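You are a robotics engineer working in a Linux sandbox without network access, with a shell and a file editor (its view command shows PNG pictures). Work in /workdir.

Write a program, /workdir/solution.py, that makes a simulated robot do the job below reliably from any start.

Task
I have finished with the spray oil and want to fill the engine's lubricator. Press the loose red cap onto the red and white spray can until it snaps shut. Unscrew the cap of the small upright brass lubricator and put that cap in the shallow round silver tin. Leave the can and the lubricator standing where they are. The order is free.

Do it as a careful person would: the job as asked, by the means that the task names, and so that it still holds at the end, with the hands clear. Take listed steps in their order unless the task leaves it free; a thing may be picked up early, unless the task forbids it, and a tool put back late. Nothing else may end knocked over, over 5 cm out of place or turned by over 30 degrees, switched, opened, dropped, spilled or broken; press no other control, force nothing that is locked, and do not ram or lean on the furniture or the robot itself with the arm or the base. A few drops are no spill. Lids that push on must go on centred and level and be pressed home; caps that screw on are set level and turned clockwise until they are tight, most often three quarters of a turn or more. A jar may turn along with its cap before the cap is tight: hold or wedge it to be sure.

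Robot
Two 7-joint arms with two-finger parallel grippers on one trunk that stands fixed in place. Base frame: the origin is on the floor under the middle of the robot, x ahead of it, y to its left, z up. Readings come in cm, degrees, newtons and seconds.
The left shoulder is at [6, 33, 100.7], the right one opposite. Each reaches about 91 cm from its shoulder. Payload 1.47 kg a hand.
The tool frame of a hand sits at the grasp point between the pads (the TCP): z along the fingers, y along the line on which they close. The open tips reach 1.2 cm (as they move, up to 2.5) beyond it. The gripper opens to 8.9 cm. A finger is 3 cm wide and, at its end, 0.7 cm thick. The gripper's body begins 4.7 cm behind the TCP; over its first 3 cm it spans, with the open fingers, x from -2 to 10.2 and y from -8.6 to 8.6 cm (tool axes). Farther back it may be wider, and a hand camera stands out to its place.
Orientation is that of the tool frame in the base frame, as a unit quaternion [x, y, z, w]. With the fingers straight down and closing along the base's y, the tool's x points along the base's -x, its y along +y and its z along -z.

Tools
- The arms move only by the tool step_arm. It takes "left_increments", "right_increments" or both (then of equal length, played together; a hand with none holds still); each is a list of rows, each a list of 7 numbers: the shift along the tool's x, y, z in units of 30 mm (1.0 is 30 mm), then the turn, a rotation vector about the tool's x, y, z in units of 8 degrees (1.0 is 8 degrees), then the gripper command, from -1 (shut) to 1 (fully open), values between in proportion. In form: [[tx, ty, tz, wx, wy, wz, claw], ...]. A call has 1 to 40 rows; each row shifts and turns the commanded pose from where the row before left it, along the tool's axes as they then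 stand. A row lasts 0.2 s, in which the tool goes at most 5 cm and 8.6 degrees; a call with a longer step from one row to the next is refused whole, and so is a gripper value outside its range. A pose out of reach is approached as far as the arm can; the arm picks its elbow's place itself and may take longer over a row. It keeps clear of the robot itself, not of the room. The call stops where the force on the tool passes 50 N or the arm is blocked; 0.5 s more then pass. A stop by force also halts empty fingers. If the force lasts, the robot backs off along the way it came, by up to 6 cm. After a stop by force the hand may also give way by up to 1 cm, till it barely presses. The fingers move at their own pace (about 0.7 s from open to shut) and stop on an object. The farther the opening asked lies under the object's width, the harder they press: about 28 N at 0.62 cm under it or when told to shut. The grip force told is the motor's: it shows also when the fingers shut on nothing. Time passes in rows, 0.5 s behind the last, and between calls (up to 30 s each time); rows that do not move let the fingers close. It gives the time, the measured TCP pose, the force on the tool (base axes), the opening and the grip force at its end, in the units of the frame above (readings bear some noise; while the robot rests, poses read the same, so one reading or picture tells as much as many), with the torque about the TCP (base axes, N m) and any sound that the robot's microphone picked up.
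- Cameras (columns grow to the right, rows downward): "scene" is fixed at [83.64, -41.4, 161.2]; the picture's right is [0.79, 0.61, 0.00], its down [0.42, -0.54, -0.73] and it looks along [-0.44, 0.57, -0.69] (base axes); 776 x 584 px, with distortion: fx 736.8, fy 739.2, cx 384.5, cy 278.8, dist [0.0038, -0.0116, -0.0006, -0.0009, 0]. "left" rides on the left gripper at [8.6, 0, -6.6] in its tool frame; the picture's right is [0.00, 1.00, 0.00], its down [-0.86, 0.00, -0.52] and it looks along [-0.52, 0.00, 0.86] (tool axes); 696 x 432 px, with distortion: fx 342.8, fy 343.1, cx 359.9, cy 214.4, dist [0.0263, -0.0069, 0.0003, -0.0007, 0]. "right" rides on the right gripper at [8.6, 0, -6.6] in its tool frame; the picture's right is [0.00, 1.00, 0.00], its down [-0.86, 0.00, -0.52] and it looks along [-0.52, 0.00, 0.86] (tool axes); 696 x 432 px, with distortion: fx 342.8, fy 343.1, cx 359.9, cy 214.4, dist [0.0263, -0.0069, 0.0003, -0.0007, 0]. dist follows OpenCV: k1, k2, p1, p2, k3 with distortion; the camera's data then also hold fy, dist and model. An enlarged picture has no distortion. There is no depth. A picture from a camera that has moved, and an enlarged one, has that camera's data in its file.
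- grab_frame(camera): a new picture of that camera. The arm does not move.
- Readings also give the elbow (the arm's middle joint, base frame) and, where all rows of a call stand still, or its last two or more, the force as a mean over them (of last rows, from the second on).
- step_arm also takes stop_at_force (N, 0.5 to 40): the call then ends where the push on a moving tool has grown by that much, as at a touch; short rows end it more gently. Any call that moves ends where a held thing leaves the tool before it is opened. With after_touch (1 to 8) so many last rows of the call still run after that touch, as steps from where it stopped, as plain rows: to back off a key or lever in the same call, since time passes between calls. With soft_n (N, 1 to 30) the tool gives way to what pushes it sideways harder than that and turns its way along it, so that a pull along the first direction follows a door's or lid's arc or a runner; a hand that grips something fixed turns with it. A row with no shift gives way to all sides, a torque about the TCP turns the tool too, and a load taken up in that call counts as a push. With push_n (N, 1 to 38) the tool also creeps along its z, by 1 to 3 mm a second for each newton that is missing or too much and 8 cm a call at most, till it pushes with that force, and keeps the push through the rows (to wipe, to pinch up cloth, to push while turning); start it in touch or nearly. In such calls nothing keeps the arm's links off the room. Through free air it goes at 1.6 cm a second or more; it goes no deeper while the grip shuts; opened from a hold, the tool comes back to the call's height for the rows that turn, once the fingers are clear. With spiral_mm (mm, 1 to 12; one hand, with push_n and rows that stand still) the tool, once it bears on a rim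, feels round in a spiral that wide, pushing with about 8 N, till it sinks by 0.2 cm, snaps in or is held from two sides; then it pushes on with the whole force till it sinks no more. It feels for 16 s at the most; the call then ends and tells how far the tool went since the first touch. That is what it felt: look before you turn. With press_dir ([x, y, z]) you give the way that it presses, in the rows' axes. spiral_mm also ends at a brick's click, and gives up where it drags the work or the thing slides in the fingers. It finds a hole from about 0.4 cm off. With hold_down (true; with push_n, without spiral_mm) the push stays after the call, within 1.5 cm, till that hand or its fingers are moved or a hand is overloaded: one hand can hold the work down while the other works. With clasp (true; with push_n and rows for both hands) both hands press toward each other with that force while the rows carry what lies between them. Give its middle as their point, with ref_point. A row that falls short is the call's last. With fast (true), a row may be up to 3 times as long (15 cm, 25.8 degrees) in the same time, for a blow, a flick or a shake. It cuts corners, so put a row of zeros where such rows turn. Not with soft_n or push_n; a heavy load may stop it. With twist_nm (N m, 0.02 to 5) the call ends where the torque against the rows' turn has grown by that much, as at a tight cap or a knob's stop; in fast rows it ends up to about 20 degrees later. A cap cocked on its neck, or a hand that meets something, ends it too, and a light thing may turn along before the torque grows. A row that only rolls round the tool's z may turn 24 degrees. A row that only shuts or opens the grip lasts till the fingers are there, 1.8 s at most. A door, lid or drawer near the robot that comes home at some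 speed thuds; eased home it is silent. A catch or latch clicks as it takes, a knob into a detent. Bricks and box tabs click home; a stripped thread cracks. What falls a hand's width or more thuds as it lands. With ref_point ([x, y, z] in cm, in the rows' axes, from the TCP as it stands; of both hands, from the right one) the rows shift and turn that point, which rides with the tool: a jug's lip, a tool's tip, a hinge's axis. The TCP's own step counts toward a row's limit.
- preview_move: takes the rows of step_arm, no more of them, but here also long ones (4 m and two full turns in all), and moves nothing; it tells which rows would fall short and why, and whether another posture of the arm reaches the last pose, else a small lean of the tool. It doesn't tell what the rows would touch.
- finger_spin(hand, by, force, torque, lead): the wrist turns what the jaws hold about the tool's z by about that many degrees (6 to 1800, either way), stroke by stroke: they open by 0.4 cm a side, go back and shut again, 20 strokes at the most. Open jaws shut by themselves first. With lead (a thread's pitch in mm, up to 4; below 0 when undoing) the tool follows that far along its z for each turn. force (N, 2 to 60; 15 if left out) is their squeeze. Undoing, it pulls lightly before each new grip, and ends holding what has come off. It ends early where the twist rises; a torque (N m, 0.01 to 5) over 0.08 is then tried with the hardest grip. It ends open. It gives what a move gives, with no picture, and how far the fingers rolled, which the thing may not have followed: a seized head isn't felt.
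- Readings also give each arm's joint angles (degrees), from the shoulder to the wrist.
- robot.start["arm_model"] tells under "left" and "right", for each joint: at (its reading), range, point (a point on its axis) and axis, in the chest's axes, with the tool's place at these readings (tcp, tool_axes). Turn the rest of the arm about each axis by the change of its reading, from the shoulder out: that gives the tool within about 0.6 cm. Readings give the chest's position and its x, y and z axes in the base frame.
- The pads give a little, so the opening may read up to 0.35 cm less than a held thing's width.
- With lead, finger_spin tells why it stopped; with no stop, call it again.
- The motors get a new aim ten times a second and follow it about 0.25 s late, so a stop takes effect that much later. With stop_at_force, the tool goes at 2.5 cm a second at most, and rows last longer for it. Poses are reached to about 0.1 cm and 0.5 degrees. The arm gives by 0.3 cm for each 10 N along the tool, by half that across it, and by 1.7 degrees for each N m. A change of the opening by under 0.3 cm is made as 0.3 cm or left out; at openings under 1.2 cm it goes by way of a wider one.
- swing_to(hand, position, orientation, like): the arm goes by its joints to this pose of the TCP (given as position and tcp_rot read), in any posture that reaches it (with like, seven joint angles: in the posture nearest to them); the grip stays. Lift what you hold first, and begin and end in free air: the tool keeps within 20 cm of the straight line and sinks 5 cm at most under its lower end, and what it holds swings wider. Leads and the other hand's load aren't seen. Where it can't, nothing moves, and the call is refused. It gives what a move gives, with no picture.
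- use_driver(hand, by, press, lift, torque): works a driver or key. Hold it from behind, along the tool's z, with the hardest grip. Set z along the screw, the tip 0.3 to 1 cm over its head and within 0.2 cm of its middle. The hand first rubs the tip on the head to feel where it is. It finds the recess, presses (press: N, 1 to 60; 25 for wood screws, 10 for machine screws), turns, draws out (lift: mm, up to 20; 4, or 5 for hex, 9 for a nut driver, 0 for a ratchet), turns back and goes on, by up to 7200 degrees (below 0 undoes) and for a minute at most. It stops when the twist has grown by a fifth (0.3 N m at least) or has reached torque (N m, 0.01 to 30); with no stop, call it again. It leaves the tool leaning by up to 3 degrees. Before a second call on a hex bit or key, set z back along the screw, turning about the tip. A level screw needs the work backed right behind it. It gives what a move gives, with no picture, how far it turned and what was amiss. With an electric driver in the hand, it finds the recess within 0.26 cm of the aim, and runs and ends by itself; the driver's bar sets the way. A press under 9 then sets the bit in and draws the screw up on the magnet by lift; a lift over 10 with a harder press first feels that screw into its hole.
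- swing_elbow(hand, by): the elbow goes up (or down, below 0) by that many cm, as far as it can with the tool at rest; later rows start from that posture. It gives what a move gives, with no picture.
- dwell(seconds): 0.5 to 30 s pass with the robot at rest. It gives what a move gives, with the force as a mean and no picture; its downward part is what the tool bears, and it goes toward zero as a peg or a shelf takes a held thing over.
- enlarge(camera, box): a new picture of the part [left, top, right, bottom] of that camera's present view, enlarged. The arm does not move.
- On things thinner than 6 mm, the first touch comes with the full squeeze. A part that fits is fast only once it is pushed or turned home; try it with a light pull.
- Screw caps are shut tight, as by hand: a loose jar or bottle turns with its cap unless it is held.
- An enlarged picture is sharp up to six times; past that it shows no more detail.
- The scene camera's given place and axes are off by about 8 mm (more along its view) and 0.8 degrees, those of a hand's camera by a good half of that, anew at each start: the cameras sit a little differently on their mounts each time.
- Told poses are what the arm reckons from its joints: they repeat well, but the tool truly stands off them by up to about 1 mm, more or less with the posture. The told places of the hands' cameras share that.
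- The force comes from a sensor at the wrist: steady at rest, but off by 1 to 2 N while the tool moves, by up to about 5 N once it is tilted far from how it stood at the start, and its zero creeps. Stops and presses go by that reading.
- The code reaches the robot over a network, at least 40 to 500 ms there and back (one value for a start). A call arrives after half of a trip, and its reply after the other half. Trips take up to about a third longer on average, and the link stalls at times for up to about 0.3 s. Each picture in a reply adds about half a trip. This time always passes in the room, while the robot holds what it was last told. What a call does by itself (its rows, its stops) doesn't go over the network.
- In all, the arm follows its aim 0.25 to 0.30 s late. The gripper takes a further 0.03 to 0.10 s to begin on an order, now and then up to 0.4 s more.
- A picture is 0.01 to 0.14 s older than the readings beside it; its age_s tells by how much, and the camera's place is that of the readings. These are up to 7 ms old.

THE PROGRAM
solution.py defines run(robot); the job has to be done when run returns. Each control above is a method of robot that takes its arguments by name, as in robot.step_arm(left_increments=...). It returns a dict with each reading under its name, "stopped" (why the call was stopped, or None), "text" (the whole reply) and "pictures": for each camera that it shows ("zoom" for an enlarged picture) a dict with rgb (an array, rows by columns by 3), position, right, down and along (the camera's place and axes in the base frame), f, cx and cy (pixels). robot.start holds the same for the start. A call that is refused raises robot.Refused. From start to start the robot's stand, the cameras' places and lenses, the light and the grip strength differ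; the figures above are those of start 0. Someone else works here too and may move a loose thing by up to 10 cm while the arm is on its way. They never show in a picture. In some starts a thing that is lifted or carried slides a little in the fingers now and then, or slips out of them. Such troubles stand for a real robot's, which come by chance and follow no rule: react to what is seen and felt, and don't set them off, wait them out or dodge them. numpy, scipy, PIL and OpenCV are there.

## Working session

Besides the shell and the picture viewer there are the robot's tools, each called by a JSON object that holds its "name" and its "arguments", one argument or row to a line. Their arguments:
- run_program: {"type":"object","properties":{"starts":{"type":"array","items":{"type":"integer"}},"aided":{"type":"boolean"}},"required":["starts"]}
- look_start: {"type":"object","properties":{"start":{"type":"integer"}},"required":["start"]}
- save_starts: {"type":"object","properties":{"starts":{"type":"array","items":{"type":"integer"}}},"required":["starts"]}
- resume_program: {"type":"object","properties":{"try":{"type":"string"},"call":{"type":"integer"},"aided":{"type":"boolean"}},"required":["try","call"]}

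Start 0 reads:
time_s: 0.0
left_position: [30.07, 11.01, 126.02]
left_tcp_rot: [-0.001, 1.0, 0.0, 0.0]
left_force: [0.0, 0.0, 0.0]
left_moment: [0.0, 0.0, 0.0]
left_finger_gap: 8.87
left_finger_force: 0.1
left_joint angles: [55.2, -17.3, -8.9, 84.2, -2.8, 112.9, -134.3]
left_elbow: [4.53, 36.61, 130.2]
right_position: [36.22, -14.66, 123.5]
right_tcp_rot: [-0.002, 1.0, 0.001, -0.001]
right_force: [0.0, 0.0, 0.0]
right_moment: [0.0, 0.0, 0.0]
right_finger_gap: 8.87
right_finger_force: 0.1
right_joint angles: [67.7, -17.4, -26.6, 87.0, -8.0, 108.5, -140.6]
right_elbow: [6.5, -37.89, 130.07]
chest position: [0.0, -0.0, 100.7]
chest axes: [[1.0, -0.0002, 0.0], [0.0002, 1.0, 0.0], [0.0, 0.0, 1.0]]
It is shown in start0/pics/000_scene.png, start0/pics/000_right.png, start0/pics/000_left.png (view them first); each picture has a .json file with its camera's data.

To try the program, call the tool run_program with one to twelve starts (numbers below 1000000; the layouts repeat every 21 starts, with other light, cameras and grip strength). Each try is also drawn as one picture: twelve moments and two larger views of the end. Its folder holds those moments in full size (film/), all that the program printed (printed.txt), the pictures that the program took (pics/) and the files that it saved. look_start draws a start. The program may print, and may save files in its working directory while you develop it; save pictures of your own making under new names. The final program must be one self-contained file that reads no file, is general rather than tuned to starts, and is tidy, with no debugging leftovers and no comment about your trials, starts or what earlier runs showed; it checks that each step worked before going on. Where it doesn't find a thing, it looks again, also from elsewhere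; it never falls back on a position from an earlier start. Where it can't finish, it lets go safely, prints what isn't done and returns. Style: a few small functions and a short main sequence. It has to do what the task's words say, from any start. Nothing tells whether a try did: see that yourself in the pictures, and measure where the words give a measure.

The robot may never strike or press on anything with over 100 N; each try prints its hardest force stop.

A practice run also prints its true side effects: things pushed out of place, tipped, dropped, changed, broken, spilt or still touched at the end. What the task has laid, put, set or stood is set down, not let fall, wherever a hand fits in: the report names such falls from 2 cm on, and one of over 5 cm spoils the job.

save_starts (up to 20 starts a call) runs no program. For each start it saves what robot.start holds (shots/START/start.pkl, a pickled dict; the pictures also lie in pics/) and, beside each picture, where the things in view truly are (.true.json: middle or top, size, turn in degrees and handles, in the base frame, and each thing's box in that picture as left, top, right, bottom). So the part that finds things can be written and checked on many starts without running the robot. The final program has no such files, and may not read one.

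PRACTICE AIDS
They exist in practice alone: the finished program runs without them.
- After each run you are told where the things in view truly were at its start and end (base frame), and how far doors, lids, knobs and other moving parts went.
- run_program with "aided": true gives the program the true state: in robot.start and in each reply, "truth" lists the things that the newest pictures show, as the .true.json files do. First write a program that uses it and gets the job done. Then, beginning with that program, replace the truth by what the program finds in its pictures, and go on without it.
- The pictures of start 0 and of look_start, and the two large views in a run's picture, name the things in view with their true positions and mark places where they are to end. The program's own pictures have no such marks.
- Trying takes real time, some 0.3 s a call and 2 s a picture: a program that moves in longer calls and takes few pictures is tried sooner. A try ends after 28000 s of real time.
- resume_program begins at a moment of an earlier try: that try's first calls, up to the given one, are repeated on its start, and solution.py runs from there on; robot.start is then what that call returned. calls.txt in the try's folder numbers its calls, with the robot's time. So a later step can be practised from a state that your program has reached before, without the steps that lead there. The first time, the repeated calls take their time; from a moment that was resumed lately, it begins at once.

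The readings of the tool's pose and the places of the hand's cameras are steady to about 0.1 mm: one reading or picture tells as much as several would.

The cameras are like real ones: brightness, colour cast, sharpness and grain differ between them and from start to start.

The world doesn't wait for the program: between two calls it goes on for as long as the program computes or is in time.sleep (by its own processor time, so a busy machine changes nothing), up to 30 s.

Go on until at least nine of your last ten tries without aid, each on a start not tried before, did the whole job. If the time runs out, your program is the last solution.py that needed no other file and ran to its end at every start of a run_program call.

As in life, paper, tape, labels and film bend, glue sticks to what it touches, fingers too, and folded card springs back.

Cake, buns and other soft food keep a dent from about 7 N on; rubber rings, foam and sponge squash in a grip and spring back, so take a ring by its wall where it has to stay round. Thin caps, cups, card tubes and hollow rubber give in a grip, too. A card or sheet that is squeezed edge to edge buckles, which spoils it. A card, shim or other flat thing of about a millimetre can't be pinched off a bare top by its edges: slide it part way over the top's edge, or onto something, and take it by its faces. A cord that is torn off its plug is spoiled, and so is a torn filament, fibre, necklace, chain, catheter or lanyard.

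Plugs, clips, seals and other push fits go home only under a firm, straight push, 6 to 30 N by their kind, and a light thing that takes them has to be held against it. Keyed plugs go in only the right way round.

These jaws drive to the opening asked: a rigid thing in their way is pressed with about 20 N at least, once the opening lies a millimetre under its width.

```bash
cd /workdir; ls -laR . | head -50; cat start0/pics/*.json
```

```text
.:
total 16
drwxr-xr-x  4 agent agent 4096 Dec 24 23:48 .
drwxr-xr-x 22 root  root  4096 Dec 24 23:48 ..
drwxr-xr-x  2 agent agent 4096 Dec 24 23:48 pics
drwxr-xr-x  3 agent agent 4096 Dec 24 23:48 start0

./pics:
total 8
drwxr-xr-x 2 agent agent 4096 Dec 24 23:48 .
drwxr-xr-x 4 agent agent 4096 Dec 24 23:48 ..

./start0:
total 12
drwxr-xr-x 3 agent agent 4096 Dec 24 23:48 .
drwxr-xr-x 4 agent agent 4096 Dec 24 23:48 ..
drwxr-xr-x 2 agent agent 4096 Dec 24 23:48 pics

./start0/pics:
total 1300
drwxr-xr-x 2 agent agent   4096 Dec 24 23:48 .
drwxr-xr-x 3 agent agent   4096 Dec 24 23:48 ..
-rw-r--r-- 1 agent agent    273 Jan  1  1970 000_left.json
-rw-r--r-- 1 agent agent 368482 Jan  1  1970 000_left.png
-rw-r--r-- 1 agent agent    272 Jan  1  1970 000_right.json
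-rw-r--r-- 1 agent agent 349180 Jan  1  1970 000_right.png
-rw-r--r-- 1 agent agent    270 Jan  1  1970 000_scene.json
-rw-r--r-- 1 agent agent 589785 Jan  1  1970 000_scene.png
{"position": [21.56, 10.99, 132.61], "right": [-0.0005, 1.0, -0.001], "down": [0.8552, 0.0009, 0.5183], "along": [0.5183, -0.0006, -0.8552], "f": 342.8, "cx": 359.9, "cy": 214.4, "fy": 343.1, "dist": [0.0263, -0.0069, 0.0003, -0.0007, 0], "model": "radial", "age_s": 0.089}{"position": [27.58, -14.72, 130.17], "right": [-0.0035, 1.0, 0.0014], "down": [0.8562, 0.0023, 0.5167], "along": [0.5167, 0.003, -0.8562], "f": 342.8, "cx": 359.9, "cy": 214.4, "fy": 343.1, "dist": [0.0263, -0.0069, 0.0003, -0.0007, 0], "model": "radial", "age_s": 0.117}{"position": [83.64, -41.4, 161.2], "right": [0.791, 0.6119, 0.0], "down": [0.4202, -0.5432, -0.7269], "along": [-0.4448, 0.575, -0.6867], "f": 736.8, "cx": 384.5, "cy": 278.8, "fy": 739.2, "dist": [0.0038, -0.0116, -0.0006, -0.0009, 0], "model": "radial", "age_s": 0.1}
```

View /workdir/start0/pics/000_scene.png

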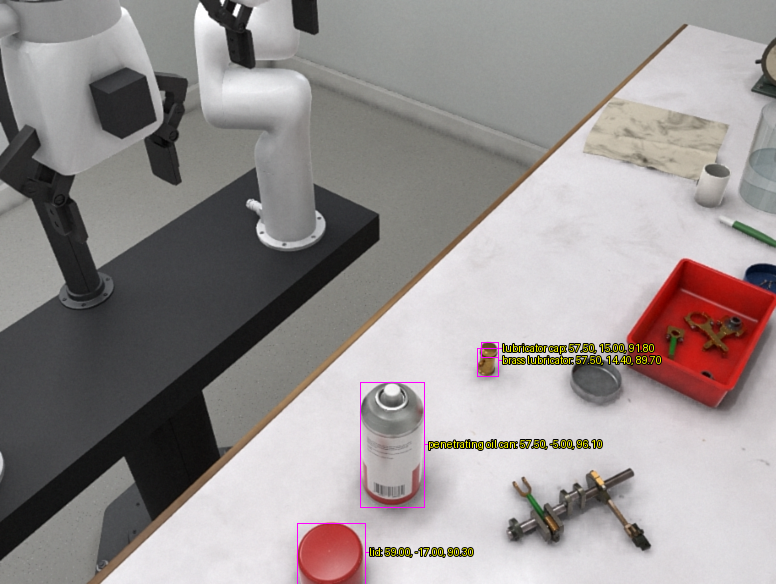

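View /workdir/start0/pics/000_right.png

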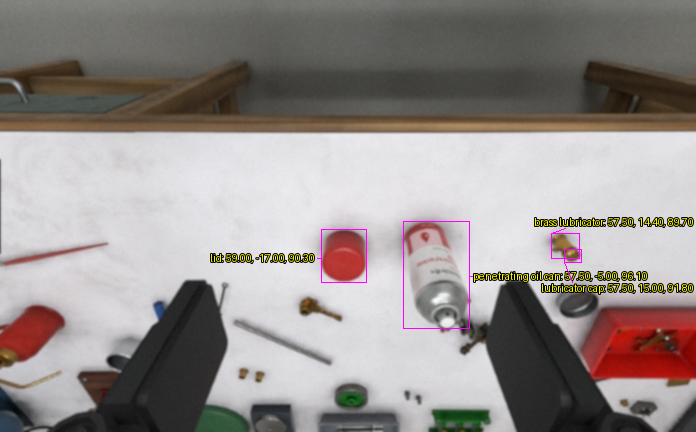

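View /workdir/start0/pics/000_left.png

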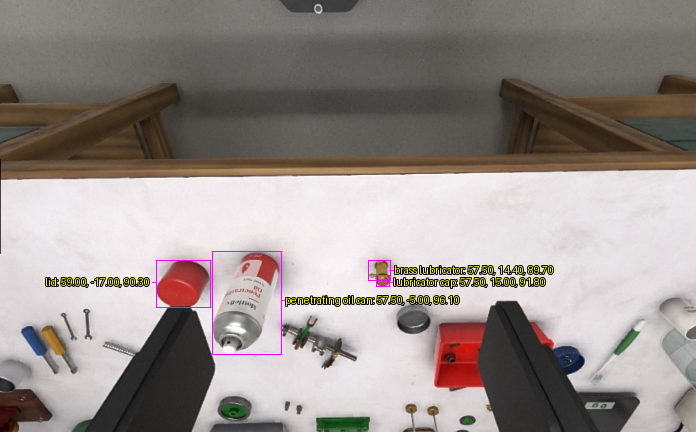

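{"name": "save_starts", "arguments": {
  "starts": [0,1,2,3,4,5,6,7,8,9,10,11,12,13,14,15,16,17,18,19]
}}

```text
shots/0: start.pkl, pics/000_scene.true.json, pics/000_right.true.json, pics/000_left.true.json
shots/1: start.pkl, pics/000_scene.true.json, pics/000_right.true.json, pics/000_left.true.json
shots/2: start.pkl, pics/000_scene.true.json, pics/000_right.true.json, pics/000_left.true.json
shots/3: start.pkl, pics/000_scene.true.json, pics/000_right.true.json, pics/000_left.true.json
shots/4: start.pkl, pics/000_scene.true.json, pics/000_right.true.json, pics/000_left.true.json
shots/5: start.pkl, pics/000_scene.true.json, pics/000_right.true.json, pics/000_left.true.json
shots/6: start.pkl, pics/000_scene.true.json, pics/000_right.true.json, pics/000_left.true.json
shots/7: start.pkl, pics/000_scene.true.json, pics/000_right.true.json, pics/000_left.true.json
shots/8: start.pkl, pics/000_scene.true.json, pics/000_right.true.json, pics/000_left.true.json
shots/9: start.pkl, pics/000_scene.true.json, pics/000_right.true.json, pics/000_left.true.json
shots/10: start.pkl, pics/000_scene.true.json, pics/000_right.true.json, pics/000_left.true.json
shots/11: start.pkl, pics/000_scene.true.json, pics/000_right.true.json, pics/000_left.true.json
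shots/12: start.pkl, pics/000_scene.true.json, pics/000_right.true.json, pics/000_left.true.json
shots/13: start.pkl, pics/000_scene.true.json, pics/000_right.true.json, pics/000_left.true.json
shots/14: start.pkl, pics/000_scene.true.json, pics/000_right.true.json, pics/000_left.true.json
shots/15: start.pkl, pics/000_scene.true.json, pics/000_right.true.json, pics/000_left.true.json
shots/16: start.pkl, pics/000_scene.true.json, pics/000_right.true.json, pics/000_left.true.json
shots/17: start.pkl, pics/000_scene.true.json, pics/000_right.true.json, pics/000_left.true.json
shots/18: start.pkl, pics/000_scene.true.json, pics/000_right.true.json, pics/000_left.true.json
shots/19: start.pkl, pics/000_scene.true.json, pics/000_right.true.json, pics/000_left.true.json
```

```bash
cd /workdir; ls -R shots | head -40; nproc; free -g; python3 -c "import cv2,scipy,numpy,sys;print(cv2.__version__,scipy.__version__,numpy.__version__,sys.version)"; pip list 2>/dev/null
```

```text
shots:
0
1
10
11
12
13
14
15
16
17
18
19
2
3
4
5
6
7
8
9

shots/0:
pics
start.pkl

shots/0/pics:
000_left.json
000_left.png
000_left.true.json
000_right.json
000_right.png
000_right.true.json
000_scene.json
000_scene.png
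000_scene.true.json

shots/1:
pics
start.pkl
2
               total        used        free      shared  buff/cache   available
Mem:               3           0           3           0           0           3
Swap:              0           0           0
4.12.0 1.16.1 2.3.5 3.13.15 (main, Aug  5 2026, 12:25:43) [GCC 15.3.0]
```

```bash
cd /workdir; cat shots/0/pics/000_scene.true.json; echo; cat shots/0/pics/000_left.true.json; echo; python3 -c "
import pickle
d=pickle.load(open('shots/0/start.pkl','rb'))
for k,v in d.items():
    if k=='pictures':
        for c,p in v.items(): print(c,{a:(b if a!='rgb' else b.shape) for a,b in p.items()})
    else: print(k,repr(v))
"
```

```text
{"time_s": 0.0, "things": [{"name": "penetrating oil can", "centre": [57.5, -5.0, 96.1], "size": [6.6, 6.6, 16.2], "yaw": -90.0, "tilt": 0, "foot_top_z": [88.0, 104.1], "box": [360, 382, 424, 507]}, {"name": "brass lubricator", "centre": [57.5, 14.4, 89.7], "size": [3.3, 2.2, 3.4], "yaw": -90.0, "tilt": 0, "foot_top_z": [88.0, 91.4], "box": [477, 348, 498, 376]}, {"name": "lid", "centre": [59.0, -17.0, 90.3], "size": [6.6, 6.6, 4.6], "yaw": -90.0, "tilt": 0, "foot_top_z": [88.0, 92.5], "box": [297, 523, 365, 587]}, {"name": "lubricator cap", "centre": [57.5, 15.0, 91.8], "size": [2.0, 2.0, 1.1], "yaw": -90.0, "tilt": 0, "foot_top_z": [91.2, 92.3], "box": [481, 342, 498, 357]}]}
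{"time_s": 0.0, "things": [{"name": "penetrating oil can", "centre": [57.5, -5.0, 96.1], "size": [6.6, 6.6, 16.2], "yaw": -90.0, "tilt": 0, "foot_top_z": [88.0, 104.1], "box": [212, 251, 281, 354]}, {"name": "brass lubricator", "centre": [57.5, 14.4, 89.7], "size": [3.3, 2.2, 3.4], "yaw": -90.0, "tilt": 0, "foot_top_z": [88.0, 91.4], "box": [368, 260, 390, 280]}, {"name": "lid", "centre": [59.0, -17.0, 90.3], "size": [6.6, 6.6, 4.6], "yaw": -90.0, "tilt": 0, "foot_top_z": [88.0, 92.5], "box": [156, 260, 210, 307]}, {"name": "lubricator cap", "centre": [57.5, 15.0, 91.8], "size": [2.0, 2.0, 1.1], "yaw": -90.0, "tilt": 0, "foot_top_z": [91.2, 92.3], "box": [376, 275, 389, 286]}]}
stopped None
text 'time_s: 0.0\nleft_position: [30.07, 11.01, 126.02]\nleft_tcp_rot: [-0.001, 1.0, 0.0, 0.0]\nleft_force: [0.0, 0.0, 0.0]\nleft_moment: [0.0, 0.0, 0.0]\nleft_finger_gap: 8.87\nleft_finger_force: 0.1\nleft_joint angles: [55.2, -17.3, -8.9, 84.2, -2.8, 112.9, -134.3]\nleft_elbow: [4.53, 36.61, 130.2]\nright_position: [36.22, -14.66, 123.5]\nright_tcp_rot: [-0.002, 1.0, 0.001, -0.001]\nright_force: [0.0, 0.0, 0.0]\nright_moment: [0.0, 0.0, 0.0]\nright_finger_gap: 8.87\nright_finger_force: 0.1\nright_joint angles: [67.7, -17.4, -26.6, 87.0, -8.0, 108.5, -140.6]\nright_elbow: [6.5, -37.89, 130.07]\nchest position: [0.0, -0.0, 100.7]\nchest axes: [[1.0, -0.0002, 0.0], [0.0002, 1.0, 0.0], [0.0, 0.0, 1.0]]'
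time_s 0.0
left_position [30.07, 11.01, 126.02]
left_tcp_rot [-0.001, 1.0, 0.0, 0.0]
left_force [0.0, 0.0, 0.0]
left_moment [0.0, 0.0, 0.0]
left_finger_gap 8.87
left_finger_force 0.1
left_joint angles [55.2, -17.3, -8.9, 84.2, -2.8, 112.9, -134.3]
left_elbow [4.53, 36.61, 130.2]
right_position [36.22, -14.66, 123.5]
right_tcp_rot [-0.002, 1.0, 0.001, -0.001]
right_force [0.0, 0.0, 0.0]
right_moment [0.0, 0.0, 0.0]
right_finger_gap 8.87
right_finger_force 0.1
right_joint angles [67.7, -17.4, -26.6, 87.0, -8.0, 108.5, -140.6]
right_elbow [6.5, -37.89, 130.07]
chest position [0.0, -0.0, 100.7]
chest axes [[1.0, -0.0002, 0.0], [0.0002, 1.0, 0.0], [0.0, 0.0, 1.0]]
scene {'position': array([ 83.64, -41.4 , 161.2 ]), 'right': array([0.791 , 0.6119, 0.    ]), 'down': array([ 0.4202, -0.5432, -0.7269]), 'along': array([-0.4448,  0.575 , -0.6867]), 'f': 736.8, 'cx': 384.5, 'cy': 278.8, 'fy': 739.2, 'dist': array([ 0.0038, -0.0116, -0.0006, -0.0009,  0.    ]), 'model': 'radial', 'age_s': 0.1, 'rgb': (584, 776, 3)}
right {'position': array([ 27.58, -14.72, 130.17]), 'right': array([-0.0035,  1.    ,  0.0014]), 'down': array([0.8562, 0.0023, 0.5167]), 'along': array([ 0.5167,  0.003 , -0.8562]), 'f': 342.8, 'cx': 359.9, 'cy': 214.4, 'fy': 343.1, 'dist': array([ 0.0263, -0.0069,  0.0003, -0.0007,  0.    ]), 'model': 'radial', 'age_s': 0.117, 'rgb': (432, 696, 3)}
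left {'position': array([ 21.56,  10.99, 132.61]), 'right': array([-5.e-04,  1.e+00, -1.e-03]), 'down': array([0.8552, 0.0009, 0.5183]), 'along': array([ 5.183e-01, -6.000e-04, -8.552e-01]), 'f': 342.8, 'cx': 359.9, 'cy': 214.4, 'fy': 343.1, 'dist': array([ 0.0263, -0.0069,  0.0003, -0.0007,  0.    ]), 'model': 'radial', 'age_s': 0.089, 'rgb': (432, 696, 3)}
arm_model {'left': {'at': [55.19, -17.32, -8.86, 84.16, -2.85, 112.89, -134.32], 'range': [[-175.0, 175.0], [-116.0, 118.0], [-175.0, 175.0], [-3.0, 181.0], [-175.0, 175.0], [-95.0, 178.0], [-175.0, 175.0]], 'point': [[6.0, 33.0, 0.0], [6.0, 33.0, 0.0], [1.02, 40.16, 27.97], [4.51, 36.56, 29.52], [24.74, 16.45, 49.99], [24.74, 16.45, 49.99], [30.06, 11.01, 40.3]], 'axis': [[0.0, 0.0, -1.0], [0.821, 0.5709, 0.0], [0.17, -0.2445, -0.9546], [0.7272, 0.6848, -0.0459], [-0.6443, 0.658, -0.3898], [0.7146, 0.6995, -0.0001], [-0.0006, 0.0008, 1.0]], 'slides': [False, False, False, False, False, False, False], 'tcp': [30.07, 11.0, 25.32], 'tool_axes': [[-1.0, -0.0013, -0.0006], [-0.0013, 1.0, -0.0008], [0.0006, -0.0008, -1.0]]}, 'right': {'at': [67.69, -17.42, -26.57, 87.05, -7.99, 108.46, -140.62], 'range': [[-175.0, 175.0], [-116.0, 118.0], [-175.0, 175.0], [-3.0, 181.0], [-175.0, 175.0], [-95.0, 178.0], [-175.0, 175.0]], 'point': [[6.0, -33.0, 0.0], [6.0, -33.0, 0.0], [2.67, -41.12, 27.96], [6.54, -37.86, 29.36], [30.4, -19.55, 47.48], [30.4, -19.55, 47.48], [36.24, -14.68, 37.78]], 'axis': [[0.0, 0.0, 1.0], [-0.9251, 0.3796, 0.0], [-0.1137, -0.277, 0.9541], [-0.6654, 0.7344, 0.1339], [0.731, 0.6046, 0.3166], [-0.6379, 0.7701, 0.0021], [-0.0013, 0.0016, -1.0]], 'slides': [False, False, False, False, False, False, False], 'tcp': [36.23, -14.66, 22.8], 'tool_axes': [[-1.0, -0.0043, 0.0013], [-0.0043, 1.0, 0.0016], [-0.0013,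 0.0016, -1.0]]}}
```

{"name": "save_starts", "arguments": {
  "starts": [20,21,22,23,24,25,26,27,28,29,30,31,32,33,34,35,36,37,38,39]
}}

```text
shots/20: start.pkl, pics/000_scene.true.json, pics/000_right.true.json, pics/000_left.true.json
shots/21: start.pkl, pics/000_scene.true.json, pics/000_right.true.json, pics/000_left.true.json
shots/22: start.pkl, pics/000_scene.true.json, pics/000_right.true.json, pics/000_left.true.json
shots/23: start.pkl, pics/000_scene.true.json, pics/000_right.true.json, pics/000_left.true.json
shots/24: start.pkl, pics/000_scene.true.json, pics/000_right.true.json, pics/000_left.true.json
shots/25: start.pkl, pics/000_scene.true.json, pics/000_right.true.json, pics/000_left.true.json
shots/26: start.pkl, pics/000_scene.true.json, pics/000_right.true.json, pics/000_left.true.json
shots/27: start.pkl, pics/000_scene.true.json, pics/000_right.true.json, pics/000_left.true.json
shots/28: start.pkl, pics/000_scene.true.json, pics/000_right.true.json, pics/000_left.true.json
shots/29: start.pkl, pics/000_scene.true.json, pics/000_right.true.json, pics/000_left.true.json
shots/30: start.pkl, pics/000_scene.true.json, pics/000_right.true.json, pics/000_left.true.json
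shots/31: start.pkl, pics/000_scene.true.json, pics/000_right.true.json, pics/000_left.true.json
shots/32: start.pkl, pics/000_scene.true.json, pics/000_right.true.json, pics/000_left.true.json
shots/33: start.pkl, pics/000_scene.true.json, pics/000_right.true.json, pics/000_left.true.json
shots/34: start.pkl, pics/000_scene.true.json, pics/000_right.true.json, pics/000_left.true.json
shots/35: start.pkl, pics/000_scene.true.json, pics/000_right.true.json, pics/000_left.true.json
shots/36: start.pkl, pics/000_scene.true.json, pics/000_right.true.json, pics/000_left.true.json
shots/37: start.pkl, pics/000_scene.true.json, pics/000_right.true.json, pics/000_left.true.json
shots/38: start.pkl, pics/000_scene.true.json, pics/000_right.true.json, pics/000_left.true.json
shots/39: start.pkl, pics/000_scene.true.json, pics/000_right.true.json, pics/000_left.true.json
```

```bash
cd /workdir; cat > summ.py <<'E'
import pickle,json,glob,sys
for s in range(40):
    d=pickle.load(open(f'shots/{s}/start.pkl','rb'))
    th={}
    for c in ['scene','left','right']:
        for t in json.load(open(f'shots/{s}/pics/000_{c}.true.json'))['things']:
            th.setdefault(t['name'],t).setdefault('cams',[]).append(c[0])
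    print(s,'L',d['left_position'],'R',d['right_position'],'cam',d['pictures']['scene']['position'], d['chest position'])
    for n,t in sorted(th.items()): print('    ',n,t['centre'],t['size'],t['yaw'],t['tilt'],t['foot_top_z'],''.join(t['cams']))
E
python3 summ.py
```

```text
0 L [30.07, 11.01, 126.02] R [36.22, -14.66, 123.5] cam [ 83.64 -41.4  161.2 ] [0.0, -0.0, 100.7]
     brass lubricator [57.5, 14.4, 89.7] [3.3, 2.2, 3.4] -90.0 0 [88.0, 91.4] slr
     lid [59.0, -17.0, 90.3] [6.6, 6.6, 4.6] -90.0 0 [88.0, 92.5] slr
     lubricator cap [57.5, 15.0, 91.8] [2.0, 2.0, 1.1] -90.0 0 [91.2, 92.3] slr
     penetrating oil can [57.5, -5.0, 96.1] [6.6, 6.6, 16.2] -90.0 0 [88.0, 104.1] slr
1 L [34.93, 17.73, 118.63] R [37.8, -10.18, 118.61] cam [ 73.92  56.34 159.7 ] [0.0, -0.01, 100.69]
     brass lubricator [57.5, 19.4, 89.7] [3.3, 2.2, 3.4] -90.0 0 [88.0, 91.4] slr
     lid [59.0, -12.0, 90.3] [6.6, 6.6, 4.6] -90.0 0 [88.0, 92.5] slr
     lubricator cap [57.5, 20.0, 91.8] [2.0, 2.0, 1.1] -90.0 0 [91.2, 92.3] slr
     penetrating oil can [57.5, 0.0, 96.1] [6.6, 6.6, 16.2] -90.0 0 [88.0, 104.1] slr
2 L [36.3, 14.64, 117.51] R [30.65, -9.26, 126.38] cam [ 79.4  -43.24 165.63] [0.01, 0.01, 100.7]
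     brass lubricator [62.5, 14.4, 89.7] [3.3, 2.2, 3.4] -90.0 0 [88.0, 91.4] slr
     lubricator cap [62.5, 15.0, 91.8] [2.0, 2.0, 1.1] -90.0 0 [91.2, 92.3] slr
     penetrating oil can [62.5, -5.0, 96.1] [6.6, 6.6, 16.2] -90.0 0 [88.0, 104.1] slr
3 L [35.22, 17.15, 119.73] R [37.02, -12.7, 120.55] cam [ 87.7   89.55 163.07] [-0.0, -0.01, 100.72]
     brass lubricator [57.5, 14.4, 89.7] [3.3, 2.2, 3.4] -90.0 0 [88.0, 91.4] slr
     lid [59.0, -17.0, 90.3] [6.6, 6.6, 4.6] -90.0 0 [88.0, 92.5] slr
     lubricator cap [57.5, 15.0, 91.8] [2.0, 2.0, 1.1] -90.0 0 [91.2, 92.3] slr
     penetrating oil can [57.5, -5.0, 96.1] [6.6, 6.6, 16.2] -90.0 0 [88.0, 104.1] slr
4 L [35.36, 16.84, 122.03] R [36.82, -13.36, 118.93] cam [ 70.43  52.58 164.59] [-0.0, -0.01, 100.7]
     brass lubricator [57.5, 19.4, 89.7] [3.3, 2.2, 3.4] -90.0 0 [88.0, 91.4] slr
     lid [59.0, -12.0, 90.3] [6.6, 6.6, 4.6] -90.0 0 [88.0, 92.5] slr
     lubricator cap [57.5, 20.0, 91.8] [2.0, 2.0, 1.1] -90.0 0 [91.2, 92.3] slr
     penetrating oil can [57.5, 0.0, 96.1] [6.6, 6.6, 16.2] -90.0 0 [88.0, 104.1] slr
5 L [33.93, 19.54, 123.61] R [29.46, -12.59, 127.82] cam [ 84.03  43.87 165.25] [-0.0, 0.0, 100.71]
     brass lubricator [62.5, 14.4, 89.7] [3.3, 2.2, 3.4] -90.0 0 [88.0, 91.4] slr
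     lubricator cap [62.5, 15.0, 91.8] [2.0, 2.0, 1.1] -90.0 0 [91.2, 92.3] slr
     penetrating oil can [62.5, -5.0, 96.1] [6.6, 6.6, 16.2] -90.0 0 [88.0, 104.1] slr
6 L [34.7, 18.04, 127.08] R [36.01, -15.3, 119.59] cam [ 76.22  56.36 152.98] [-0.01, -0.01, 100.71]
     brass lubricator [57.5, 14.4, 89.7] [3.3, 2.2, 3.4] -90.0 0 [88.0, 91.4] slr
     lid [59.0, -17.0, 90.3] [6.6, 6.6, 4.6] -90.0 0 [88.0, 92.5] slr
     lubricator cap [57.5, 15.0, 91.8] [2.0, 2.0, 1.1] -90.0 0 [91.2, 92.3] slr
     penetrating oil can [57.5, -5.0, 96.1] [6.6, 6.6, 16.2] -90.0 0 [88.0, 104.1] slr
7 L [35.74, 15.99, 123.92] R [36.59, -13.88, 124.03] cam [ 86.76 -46.07 150.92] [-0.01, -0.01, 100.71]
     brass lubricator [57.5, 19.4, 89.7] [3.3, 2.2, 3.4] -90.0 0 [88.0, 91.4] slr
     lid [59.0, -12.0, 90.3] [6.6, 6.6, 4.6] -90.0 0 [88.0, 92.5] slr
     lubricator cap [57.5, 20.0, 91.8] [2.0, 2.0, 1.1] -90.0 0 [91.2, 92.3] slr
     penetrating oil can [57.5, 0.0, 96.1] [6.6, 6.6, 16.2] -90.0 0 [88.0, 104.1] slr
8 L [35.9, 15.64, 125.27] R [35.9, -15.72, 122.8] cam [ 94.87  18.75 170.65] [-0.02, -0.0, 100.7]
     brass lubricator [62.5, 14.4, 89.7] [3.3, 2.2, 3.4] -90.0 0 [88.0, 91.4] slr
     lid [64.0, -17.0, 90.3] [6.6, 6.6, 4.6] -90.0 0 [88.0, 92.5] slr
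     lubricator cap [62.5, 15.0, 91.8] [2.0, 2.0, 1.1] -90.0 0 [91.2, 92.3] slr
     penetrating oil can [62.5, -5.0, 96.1] [6.6, 6.6, 16.2] -90.0 0 [88.0, 104.1] slr
9 L [34.32, 18.78, 122.24] R [37.04, -12.64, 122.06] cam [ 74.69  47.73 162.78] [-0.0, 0.0, 100.7]
     brass lubricator [57.5, 14.4, 89.7] [3.3, 2.2, 3.4] -90.0 0 [88.0, 91.4] slr
     lid [59.0, -17.0, 90.3] [6.6, 6.6, 4.6] -90.0 0 [88.0, 92.5] slr
     lubricator cap [57.5, 15.0, 91.8] [2.0, 2.0, 1.1] -90.0 0 [91.2, 92.3] slr
     penetrating oil can [57.5, -5.0, 96.1] [6.6, 6.6, 16.2] -90.0 0 [88.0, 104.1] slr
10 L [33.46, 20.41, 128.13] R [38.08, -9.1, 119.52] cam [ 78.07  94.81 167.74] [-0.02, -0.01, 100.7]
     brass lubricator [57.5, 19.4, 89.7] [3.3, 2.2, 3.4] -90.0 0 [88.0, 91.4] slr
     lid [59.0, -12.0, 90.3] [6.6, 6.6, 4.6] -90.0 0 [88.0, 92.5] slr
     lubricator cap [57.5, 20.0, 91.8] [2.0, 2.0, 1.1] -90.0 0 [91.2, 92.3] slr
     penetrating oil can [57.5, 0.0, 96.1] [6.6, 6.6, 16.2] -90.0 0 [88.0, 104.1] slr
11 L [36.86, 13.27, 118.16] R [37.01, -12.64, 118.08] cam [ 87.6   56.97 147.86] [0.02, -0.01, 100.71]
     brass lubricator [62.5, 14.4, 89.7] [3.3, 2.2, 3.4] -90.0 0 [88.0, 91.4] slr
     lid [64.0, -17.0, 90.3] [6.6, 6.6, 4.6] -90.0 0 [88.0, 92.5] slr
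     lubricator cap [62.5, 15.0, 91.8] [2.0, 2.0, 1.1] -90.0 0 [91.2, 92.3] slr
     penetrating oil can [62.5, -5.0, 96.1] [6.6, 6.6, 16.2] -90.0 0 [88.0, 104.1] slr
12 L [33.21, 20.74, 118.8] R [30.98, -8.21, 128.07] cam [ 84.75  53.07 156.93] [0.01, -0.0, 100.68]
     brass lubricator [57.5, 19.4, 89.7] [3.3, 2.2, 3.4] -90.0 0 [88.0, 91.4] slr
     lubricator cap [57.5, 20.0, 91.8] [2.0, 2.0, 1.1] -90.0 0 [91.2, 92.3] slr
     penetrating oil can [57.5, 0.0, 96.1] [6.6, 6.6, 16.2] -90.0 0 [88.0, 104.1] slr
13 L [30.3, 10.41, 125.61] R [37.36, -11.77, 123.16] cam [ 83.79 -58.17 146.18] [-0.01, -0.01, 100.71]
     brass lubricator [62.5, 14.4, 89.7] [3.3, 2.2, 3.4] -90.0 0 [88.0, 91.4] slr
     lid [64.0, -17.0, 90.3] [6.6, 6.6, 4.6] -90.0 0 [88.0, 92.5] slr
     penetrating oil can [62.5, -5.0, 96.1] [6.6, 6.6, 16.2] -90.0 0 [88.0, 104.1] slr
14 L [34.8, 18.03, 121.16] R [37.76, -10.4, 120.23] cam [ 62.93  53.21 166.15] [-0.0, -0.02, 100.72]
     brass lubricator [57.5, 19.4, 89.7] [3.3, 2.2, 3.4] -90.0 0 [88.0, 91.4] slr
     lid [59.0, -12.0, 90.3] [6.6, 6.6, 4.6] -90.0 0 [88.0, 92.5] slr
     lubricator cap [57.5, 20.0, 91.8] [2.0, 2.0, 1.1] -90.0 0 [91.2, 92.3] slr
     penetrating oil can [57.5, 0.0, 96.1] [6.6, 6.6, 16.2] -90.0 0 [88.0, 104.1] slr
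15 L [36.32, 14.59, 124.39] R [35.95, -15.6, 123.26] cam [ 76.18  55.75 156.68] [0.01, -0.0, 100.7]
     brass lubricator [62.5, 14.4, 89.7] [3.3, 2.2, 3.4] -90.0 0 [88.0, 91.4] slr
     lid [64.0, -17.0, 90.3] [6.6, 6.6, 4.6] -90.0 0 [88.0, 92.5] slr
     lubricator cap [62.5, 15.0, 91.8] [2.0, 2.0, 1.1] -90.0 0 [91.2, 92.3] slr
     penetrating oil can [62.5, -5.0, 96.1] [6.6, 6.6, 16.2] -90.0 0 [88.0, 104.1] slr
16 L [29.52, 12.32, 127.82] R [30.29, -10.38, 128.07] cam [ 75.32  41.54 170.98] [0.0, 0.0, 100.7]
     brass lubricator [62.5, 14.4, 89.7] [3.3, 2.2, 3.4] -90.0 0 [88.0, 91.4] slr
     penetrating oil can [62.5, -5.0, 96.1] [6.6, 6.6, 16.2] -90.0 0 [88.0, 104.1] slr
17 L [37.01, 12.79, 119.87] R [36.21, -14.89, 121.29] cam [ 61.57  58.59 157.44] [0.03, -0.0, 100.7]
     brass lubricator [62.5, 14.4, 89.7] [3.3, 2.2, 3.4] -90.0 0 [88.0, 91.4] slr
     lid [64.0, -17.0, 90.3] [6.6, 6.6, 4.6] -90.0 0 [88.0, 92.5] slr
     lubricator cap [62.5, 15.0, 91.8] [2.0, 2.0, 1.1] -90.0 0 [91.2, 92.3] slr
     penetrating oil can [62.5, -5.0, 96.1] [6.6, 6.6, 16.2] -90.0 0 [88.0, 104.1] slr
18 L [34.36, 18.76, 118.55] R [35.71, -16.05, 121.1] cam [ 63.52  61.72 153.94] [0.0, 0.0, 100.71]
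     brass lubricator [62.5, 14.4, 89.7] [3.3, 2.2, 3.4] -90.0 0 [88.0, 91.4] slr
     lid [64.0, -17.0, 90.3] [6.6, 6.6, 4.6] -90.0 0 [88.0, 92.5] slr
     lubricator cap [62.5, 15.0, 91.8] [2.0, 2.0, 1.1] -90.0 0 [91.2, 92.3] slr
     penetrating oil can [62.5, -5.0, 96.1] [6.6, 6.6, 16.2] -90.0 0 [88.0, 104.1] slr
19 L [35.45, 16.67, 117.26] R [37.5, -11.28, 118.6] cam [ 87.11  52.54 154.17] [-0.0, -0.01, 100.71]
     brass lubricator [62.5, 14.4, 89.7] [3.3, 2.2, 3.4] -90.0 0 [88.0, 91.4] slr
     lid [64.0, -17.0, 90.3] [6.6, 6.6, 4.6] -90.0 0 [88.0, 92.5] slr
     lubricator cap [62.5, 15.0, 91.8] [2.0, 2.0, 1.1] -90.0 0 [91.2, 92.3] slr
     penetrating oil can [62.5, -5.0, 96.1] [6.6, 6.6, 16.2] -90.0 0 [88.0, 104.1] slr
20 L [36.88, 13.18, 121.42] R [35.91, -15.63, 117.65] cam [ 61.86  49.11 166.93] [0.0, 0.0, 100.71]
     brass lubricator [62.5, 14.4, 89.7] [3.3, 2.2, 3.4] -90.0 0 [88.0, 91.4] slr
     lid [64.0, -17.0, 90.3] [6.6, 6.6, 4.6] -90.0 0 [88.0, 92.5] slr
     lubricator cap [62.5, 15.0, 91.8] [2.0, 2.0, 1.1] -90.0 0 [91.2, 92.3] slr
     penetrating oil can [62.5, -5.0, 96.1] [6.6, 6.6, 16.2] -90.0 0 [88.0, 104.1] slr
21 L [35.39, 16.63, 117.89] R [36.87, -13.14, 120.87] cam [ 77.52  49.13 160.15] [-0.0, 0.02, 100.69]
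     brass lubricator [57.5, 14.4, 89.7] [3.3, 2.2, 3.4] -90.0 0 [88.0, 91.4] slr
     lid [59.0, -17.0, 90.3] [6.6, 6.6, 4.6] -90.0 0 [88.0, 92.5] slr
     lubricator cap [57.5, 15.0, 91.8] [2.0, 2.0, 1.1] -90.0 0 [91.2, 92.3] slr
     penetrating oil can [57.5, -5.0, 96.1] [6.6, 6.6, 16.2] -90.0 0 [88.0, 104.1] slr
22 L [34.01, 19.35, 124.16] R [36.38, -14.58, 117.71] cam [ 81.05 -32.57 166.91] [0.0, -0.01, 100.69]
     brass lubricator [57.5, 19.4, 89.7] [3.3, 2.2, 3.4] -90.0 0 [88.0, 91.4] slr
     lid [59.0, -12.0, 90.3] [6.6, 6.6, 4.6] -90.0 0 [88.0, 92.5] slr
     lubricator cap [57.5, 20.0, 91.8] [2.0, 2.0, 1.1] -90.0 0 [91.2, 92.3] slr
     penetrating oil can [57.5, 0.0, 96.1] [6.6, 6.6, 16.2] -90.0 0 [88.0, 104.1] slr
23 L [34.55, 18.43, 118.97] R [30.43, -10.01, 125.67] cam [ 68.31  45.68 170.13] [0.02, -0.01, 100.7]
     brass lubricator [62.5, 14.4, 89.7] [3.3, 2.2, 3.4] -90.0 0 [88.0, 91.4] slr
     lubricator cap [62.5, 15.0, 91.8] [2.0, 2.0, 1.1] -90.0 0 [91.2, 92.3] slr
     penetrating oil can [62.5, -5.0, 96.1] [6.6, 6.6, 16.2] -90.0 0 [88.0, 104.1] slr
24 L [35.99, 15.25, 122.1] R [36.75, -13.53, 123.91] cam [ 80.41  58.73 146.87] [-0.01, 0.01, 100.71]
     brass lubricator [57.5, 14.4, 89.7] [3.3, 2.2, 3.4] -90.0 0 [88.0, 91.4] slr
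     lid [59.0, -17.0, 90.3] [6.6, 6.6, 4.6] -90.0 0 [88.0, 92.5] slr
     lubricator cap [57.5, 15.0, 91.8] [2.0, 2.0, 1.1] -90.0 0 [91.2, 92.3] slr
     penetrating oil can [57.5, -5.0, 96.1] [6.6, 6.6, 16.2] -90.0 0 [88.0, 104.1] slr
25 L [35.89, 15.81, 119.93] R [36.39, -14.51, 124.14] cam [ 71.4   64.99 150.4 ] [0.01, -0.01, 100.7]
     brass lubricator [57.5, 19.4, 89.7] [3.3, 2.2, 3.4] -90.0 0 [88.0, 91.4] slr
     lid [59.0, -12.0, 90.3] [6.6, 6.6, 4.6] -90.0 0 [88.0, 92.5] slr
     lubricator cap [57.5, 20.0, 91.8] [2.0, 2.0, 1.1] -90.0 0 [91.2, 92.3] slr
     penetrating oil can [57.5, 0.0, 96.1] [6.6, 6.6, 16.2] -90.0 0 [88.0, 104.1] slr
26 L [35.46, 16.58, 121.5] R [36.84, -13.19, 120.19] cam [ 78.76 -49.11 159.58] [-0.0, -0.02, 100.69]
     brass lubricator [62.5, 14.4, 89.7] [3.3, 2.2, 3.4] -90.0 0 [88.0, 91.4] slr
     lid [64.0, -17.0, 90.3] [6.6, 6.6, 4.6] -90.0 0 [88.0, 92.5] slr
     lubricator cap [62.5, 15.0, 91.8] [2.0, 2.0, 1.1] -90.0 0 [91.2, 92.3] slr
     penetrating oil can [62.5, -5.0, 96.1] [6.6, 6.6, 16.2] -90.0 0 [88.0, 104.1] slr
27 L [34.55, 18.48, 117.65] R [35.99, -15.41, 121.0] cam [ 91.22 -37.97 158.21] [-0.02, -0.01, 100.71]
     brass lubricator [57.5, 14.4, 89.7] [3.3, 2.2, 3.4] -90.0 0 [88.0, 91.4] slr
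     lid [59.0, -17.0, 90.3] [6.6, 6.6, 4.6] -90.0 0 [88.0, 92.5] slr
     lubricator cap [57.5, 15.0, 91.8] [2.0, 2.0, 1.1] -90.0 0 [91.2, 92.3] slr
     penetrating oil can [57.5, -5.0, 96.1] [6.6, 6.6, 16.2] -90.0 0 [88.0, 104.1] slr
28 L [32.46, 22.0, 126.11] R [38.48, -7.7, 117.56] cam [ 83.76  84.63 178.63] [0.02, 0.02, 100.72]
     brass lubricator [57.5, 19.4, 89.7] [3.3, 2.2, 3.4] -90.0 0 [88.0, 91.4] slr
     brass pump eccentric [71.0, -18.6, 89.0] [2.5, 2.3, 2.1] 60.0 0 [88.0, 90.1] slr
     lid [59.0, -12.0, 90.3] [6.6, 6.6, 4.6] -90.0 0 [88.0, 92.5] slr
     lubricator cap [57.5, 20.0, 91.8] [2.0, 2.0, 1.1] -90.0 0 [91.2, 92.3] slr
     penetrating oil can [57.5, 0.0, 96.1] [6.6, 6.6, 16.2] -90.0 0 [88.0, 104.1] slr
     pump strap cap [71.0, -18.5, 88.4] [0.6, 3.3, 2.8] -124.0 90 [88.1, 88.7] slr
29 L [30.25, 10.66, 128.23] R [37.62, -10.91, 119.58] cam [104.99 -30.52 155.3 ] [0.0, -0.01, 100.71]
     brass lubricator [62.5, 14.4, 89.7] [3.3, 2.2, 3.4] -90.0 0 [88.0, 91.4] slr
     lid [64.0, -17.0, 90.3] [6.6, 6.6, 4.6] -90.0 0 [88.0, 92.5] slr
     penetrating oil can [62.5, -5.0, 96.1] [6.6, 6.6, 16.2] -90.0 0 [88.0, 104.1] slr
30 L [36.27, 14.84, 123.13] R [28.94, -13.59, 128.1] cam [100.63  -5.36 164.46] [0.0, -0.01, 100.7]
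     brass lubricator [57.5, 14.4, 89.7] [3.3, 2.2, 3.4] -90.0 0 [88.0, 91.4] slr
     lubricator cap [57.5, 15.0, 91.8] [2.0, 2.0, 1.1] -90.0 0 [91.2, 92.3] slr
     penetrating oil can [57.5, -5.0, 96.1] [6.6, 6.6, 16.2] -90.0 0 [88.0, 104.1] slr
31 L [35.68, 16.0, 121.42] R [37.0, -12.8, 124.39] cam [ 86.17  95.11 162.78] [-0.01, -0.0, 100.7]
     brass lubricator [57.5, 19.4, 89.7] [3.3, 2.2, 3.4] -90.0 0 [88.0, 91.4] slr
     lid [59.0, -12.0, 90.3] [6.6, 6.6, 4.6] -90.0 0 [88.0, 92.5] slr
     lubricator cap [57.5, 20.0, 91.8] [2.0, 2.0, 1.1] -90.0 0 [91.2, 92.3] slr
     penetrating oil can [57.5, 0.0, 96.1] [6.6, 6.6, 16.2] -90.0 0 [88.0, 104.1] slr
32 L [28.56, 14.71, 128.01] R [37.47, -11.48, 121.9] cam [ 62.07  64.74 152.76] [0.01, 0.0, 100.71]
     brass lubricator [62.5, 14.4, 89.7] [3.3, 2.2, 3.4] -90.0 0 [88.0, 91.4] slr
     lid [64.0, -17.0, 90.3] [6.6, 6.6, 4.6] -90.0 0 [88.0, 92.5] slr
     penetrating oil can [62.5, -5.0, 96.1] [6.6, 6.6, 16.2] -90.0 0 [88.0, 104.1] slr
33 L [35.37, 16.68, 118.53] R [37.32, -11.89, 123.25] cam [ 93.39  29.19 166.77] [-0.02, 0.01, 100.7]
     brass lubricator [57.5, 19.4, 89.7] [3.3, 2.2, 3.4] -90.0 0 [88.0, 91.4] slr
     lid [59.0, -12.0, 90.3] [6.6, 6.6, 4.6] -90.0 0 [88.0, 92.5] slr
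     lubricator cap [57.5, 20.0, 91.8] [2.0, 2.0, 1.1] -90.0 0 [91.2, 92.3] slr
     penetrating oil can [57.5, 0.0, 96.1] [6.6, 6.6, 16.2] -90.0 0 [88.0, 104.1] slr
34 L [36.41, 14.57, 121.21] R [35.4, -16.71, 117.53] cam [105.09 -11.1  163.94] [0.01, -0.01, 100.69]
     brass lubricator [62.5, 14.4, 89.7] [3.3, 2.2, 3.4] -90.0 0 [88.0, 91.4] slr
     lid [64.0, -17.0, 90.3] [6.6, 6.6, 4.6] -90.0 0 [88.0, 92.5] slr
     lubricator cap [62.5, 15.0, 91.8] [2.0, 2.0, 1.1] -90.0 0 [91.2, 92.3] slr
     penetrating oil can [62.5, -5.0, 96.1] [6.6, 6.6, 16.2] -90.0 0 [88.0, 104.1] slr
35 L [35.6, 16.25, 122.54] R [37.56, -11.0, 121.28] cam [ 74.89 -36.85 166.79] [0.0, 0.01, 100.71]
     brass lubricator [57.5, 19.4, 89.7] [3.3, 2.2, 3.4] -90.0 0 [88.0, 91.4] slr
     lid [59.0, -12.0, 90.3] [6.6, 6.6, 4.6] -90.0 0 [88.0, 92.5] slr
     lubricator cap [57.5, 20.0, 91.8] [2.0, 2.0, 1.1] -90.0 0 [91.2, 92.3] slr
     penetrating oil can [57.5, 0.0, 96.1] [6.6, 6.6, 16.2] -90.0 0 [88.0, 104.1] slr
36 L [35.89, 15.71, 118.08] R [35.74, -16.09, 120.99] cam [ 72.93 -43.67 166.64] [0.01, 0.01, 100.71]
     brass lubricator [62.5, 14.4, 89.7] [3.3, 2.2, 3.4] -90.0 0 [88.0, 91.4] slr
     lid [64.0, -17.0, 90.3] [6.6, 6.6, 4.6] -90.0 0 [88.0, 92.5] slr
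     lubricator cap [62.5, 15.0, 91.8] [2.0, 2.0, 1.1] -90.0 0 [91.2, 92.3] slr
     penetrating oil can [62.5, -5.0, 96.1] [6.6, 6.6, 16.2] -90.0 0 [88.0, 104.1] slr
37 L [34.92, 17.67, 121.56] R [36.56, -14.02, 124.91] cam [ 76.34 -48.45 161.44] [0.0, -0.01, 100.7]
     brass lubricator [62.5, 14.4, 89.7] [3.3, 2.2, 3.4] -90.0 0 [88.0, 91.4] slr
     lid [64.0, -17.0, 90.3] [6.6, 6.6, 4.6] -90.0 0 [88.0, 92.5] slr
     lubricator cap [62.5, 15.0, 91.8] [2.0, 2.0, 1.1] -90.0 0 [91.2, 92.3] slr
     penetrating oil can [62.5, -5.0, 96.1] [6.6, 6.6, 16.2] -90.0 0 [88.0, 104.1] slr
38 L [35.57, 16.34, 119.43] R [37.34, -11.76, 121.18] cam [ 79.48 -52.53 155.47] [0.01, -0.0, 100.71]
     brass lubricator [62.5, 14.4, 89.7] [3.3, 2.2, 3.4] -90.0 0 [88.0, 91.4] slr
     lid [64.0, -17.0, 90.3] [6.6, 6.6, 4.6] -90.0 0 [88.0, 92.5] slr
     lubricator cap [62.5, 15.0, 91.8] [2.0, 2.0, 1.1] -90.0 0 [91.2, 92.3] slr
     penetrating oil can [62.5, -5.0, 96.1] [6.6, 6.6, 16.2] -90.0 0 [88.0, 104.1] slr
39 L [34.72, 18.05, 118.24] R [35.73, -15.97, 126.43] cam [ 86.06  42.43 164.29] [-0.02, -0.02, 100.72]
     brass lubricator [62.5, 14.4, 89.7] [3.3, 2.2, 3.4] -90.0 0 [88.0, 91.4] slr
     lubricator cap [62.5, 15.0, 91.8] [2.0, 2.0, 1.1] -90.0 0 [91.2, 92.3] slr
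     penetrating oil can [62.5, -5.0, 96.1] [6.6, 6.6, 16.2] -90.0 0 [88.0, 104.1] slr
```

```bash
cd /workdir; cat > mont.py <<'E'
import pickle,sys,numpy as np,cv2
def mont(starts,cam,out,cols=3,scale=1.0):
    ims=[]
    for s in starts:
        d=pickle.load(open(f'shots/{s}/start.pkl','rb'))
        im=cv2.cvtColor(d['pictures'][cam]['rgb'],cv2.COLOR_RGB2BGR).copy()
        cv2.putText(im,str(s),(10,30),0,1,(0,255,255),2)
        ims.append(cv2.resize(im,None,fx=scale,fy=scale,interpolation=cv2.INTER_AREA))
    h=max(i.shape[0] for i in ims);w=max(i.shape[1] for i in ims)
    rows=-(-len(ims)//cols)
    M=np.zeros((rows*h,cols*w,3),np.uint8)
    for k,i in enumerate(ims): M[k//cols*h:k//cols*h+i.shape[0],k%cols*w:k%cols*w+i.shape[1]]=i
    cv2.imwrite(out,M)
if __name__=='__main__':
    mont(range(0,9),'scene','m_scene_a.png',3,0.8)
    mont(range(0,9),'left','m_left_a.png',3,0.9)
E
python3 mont.py
```

```text
(no output)
```

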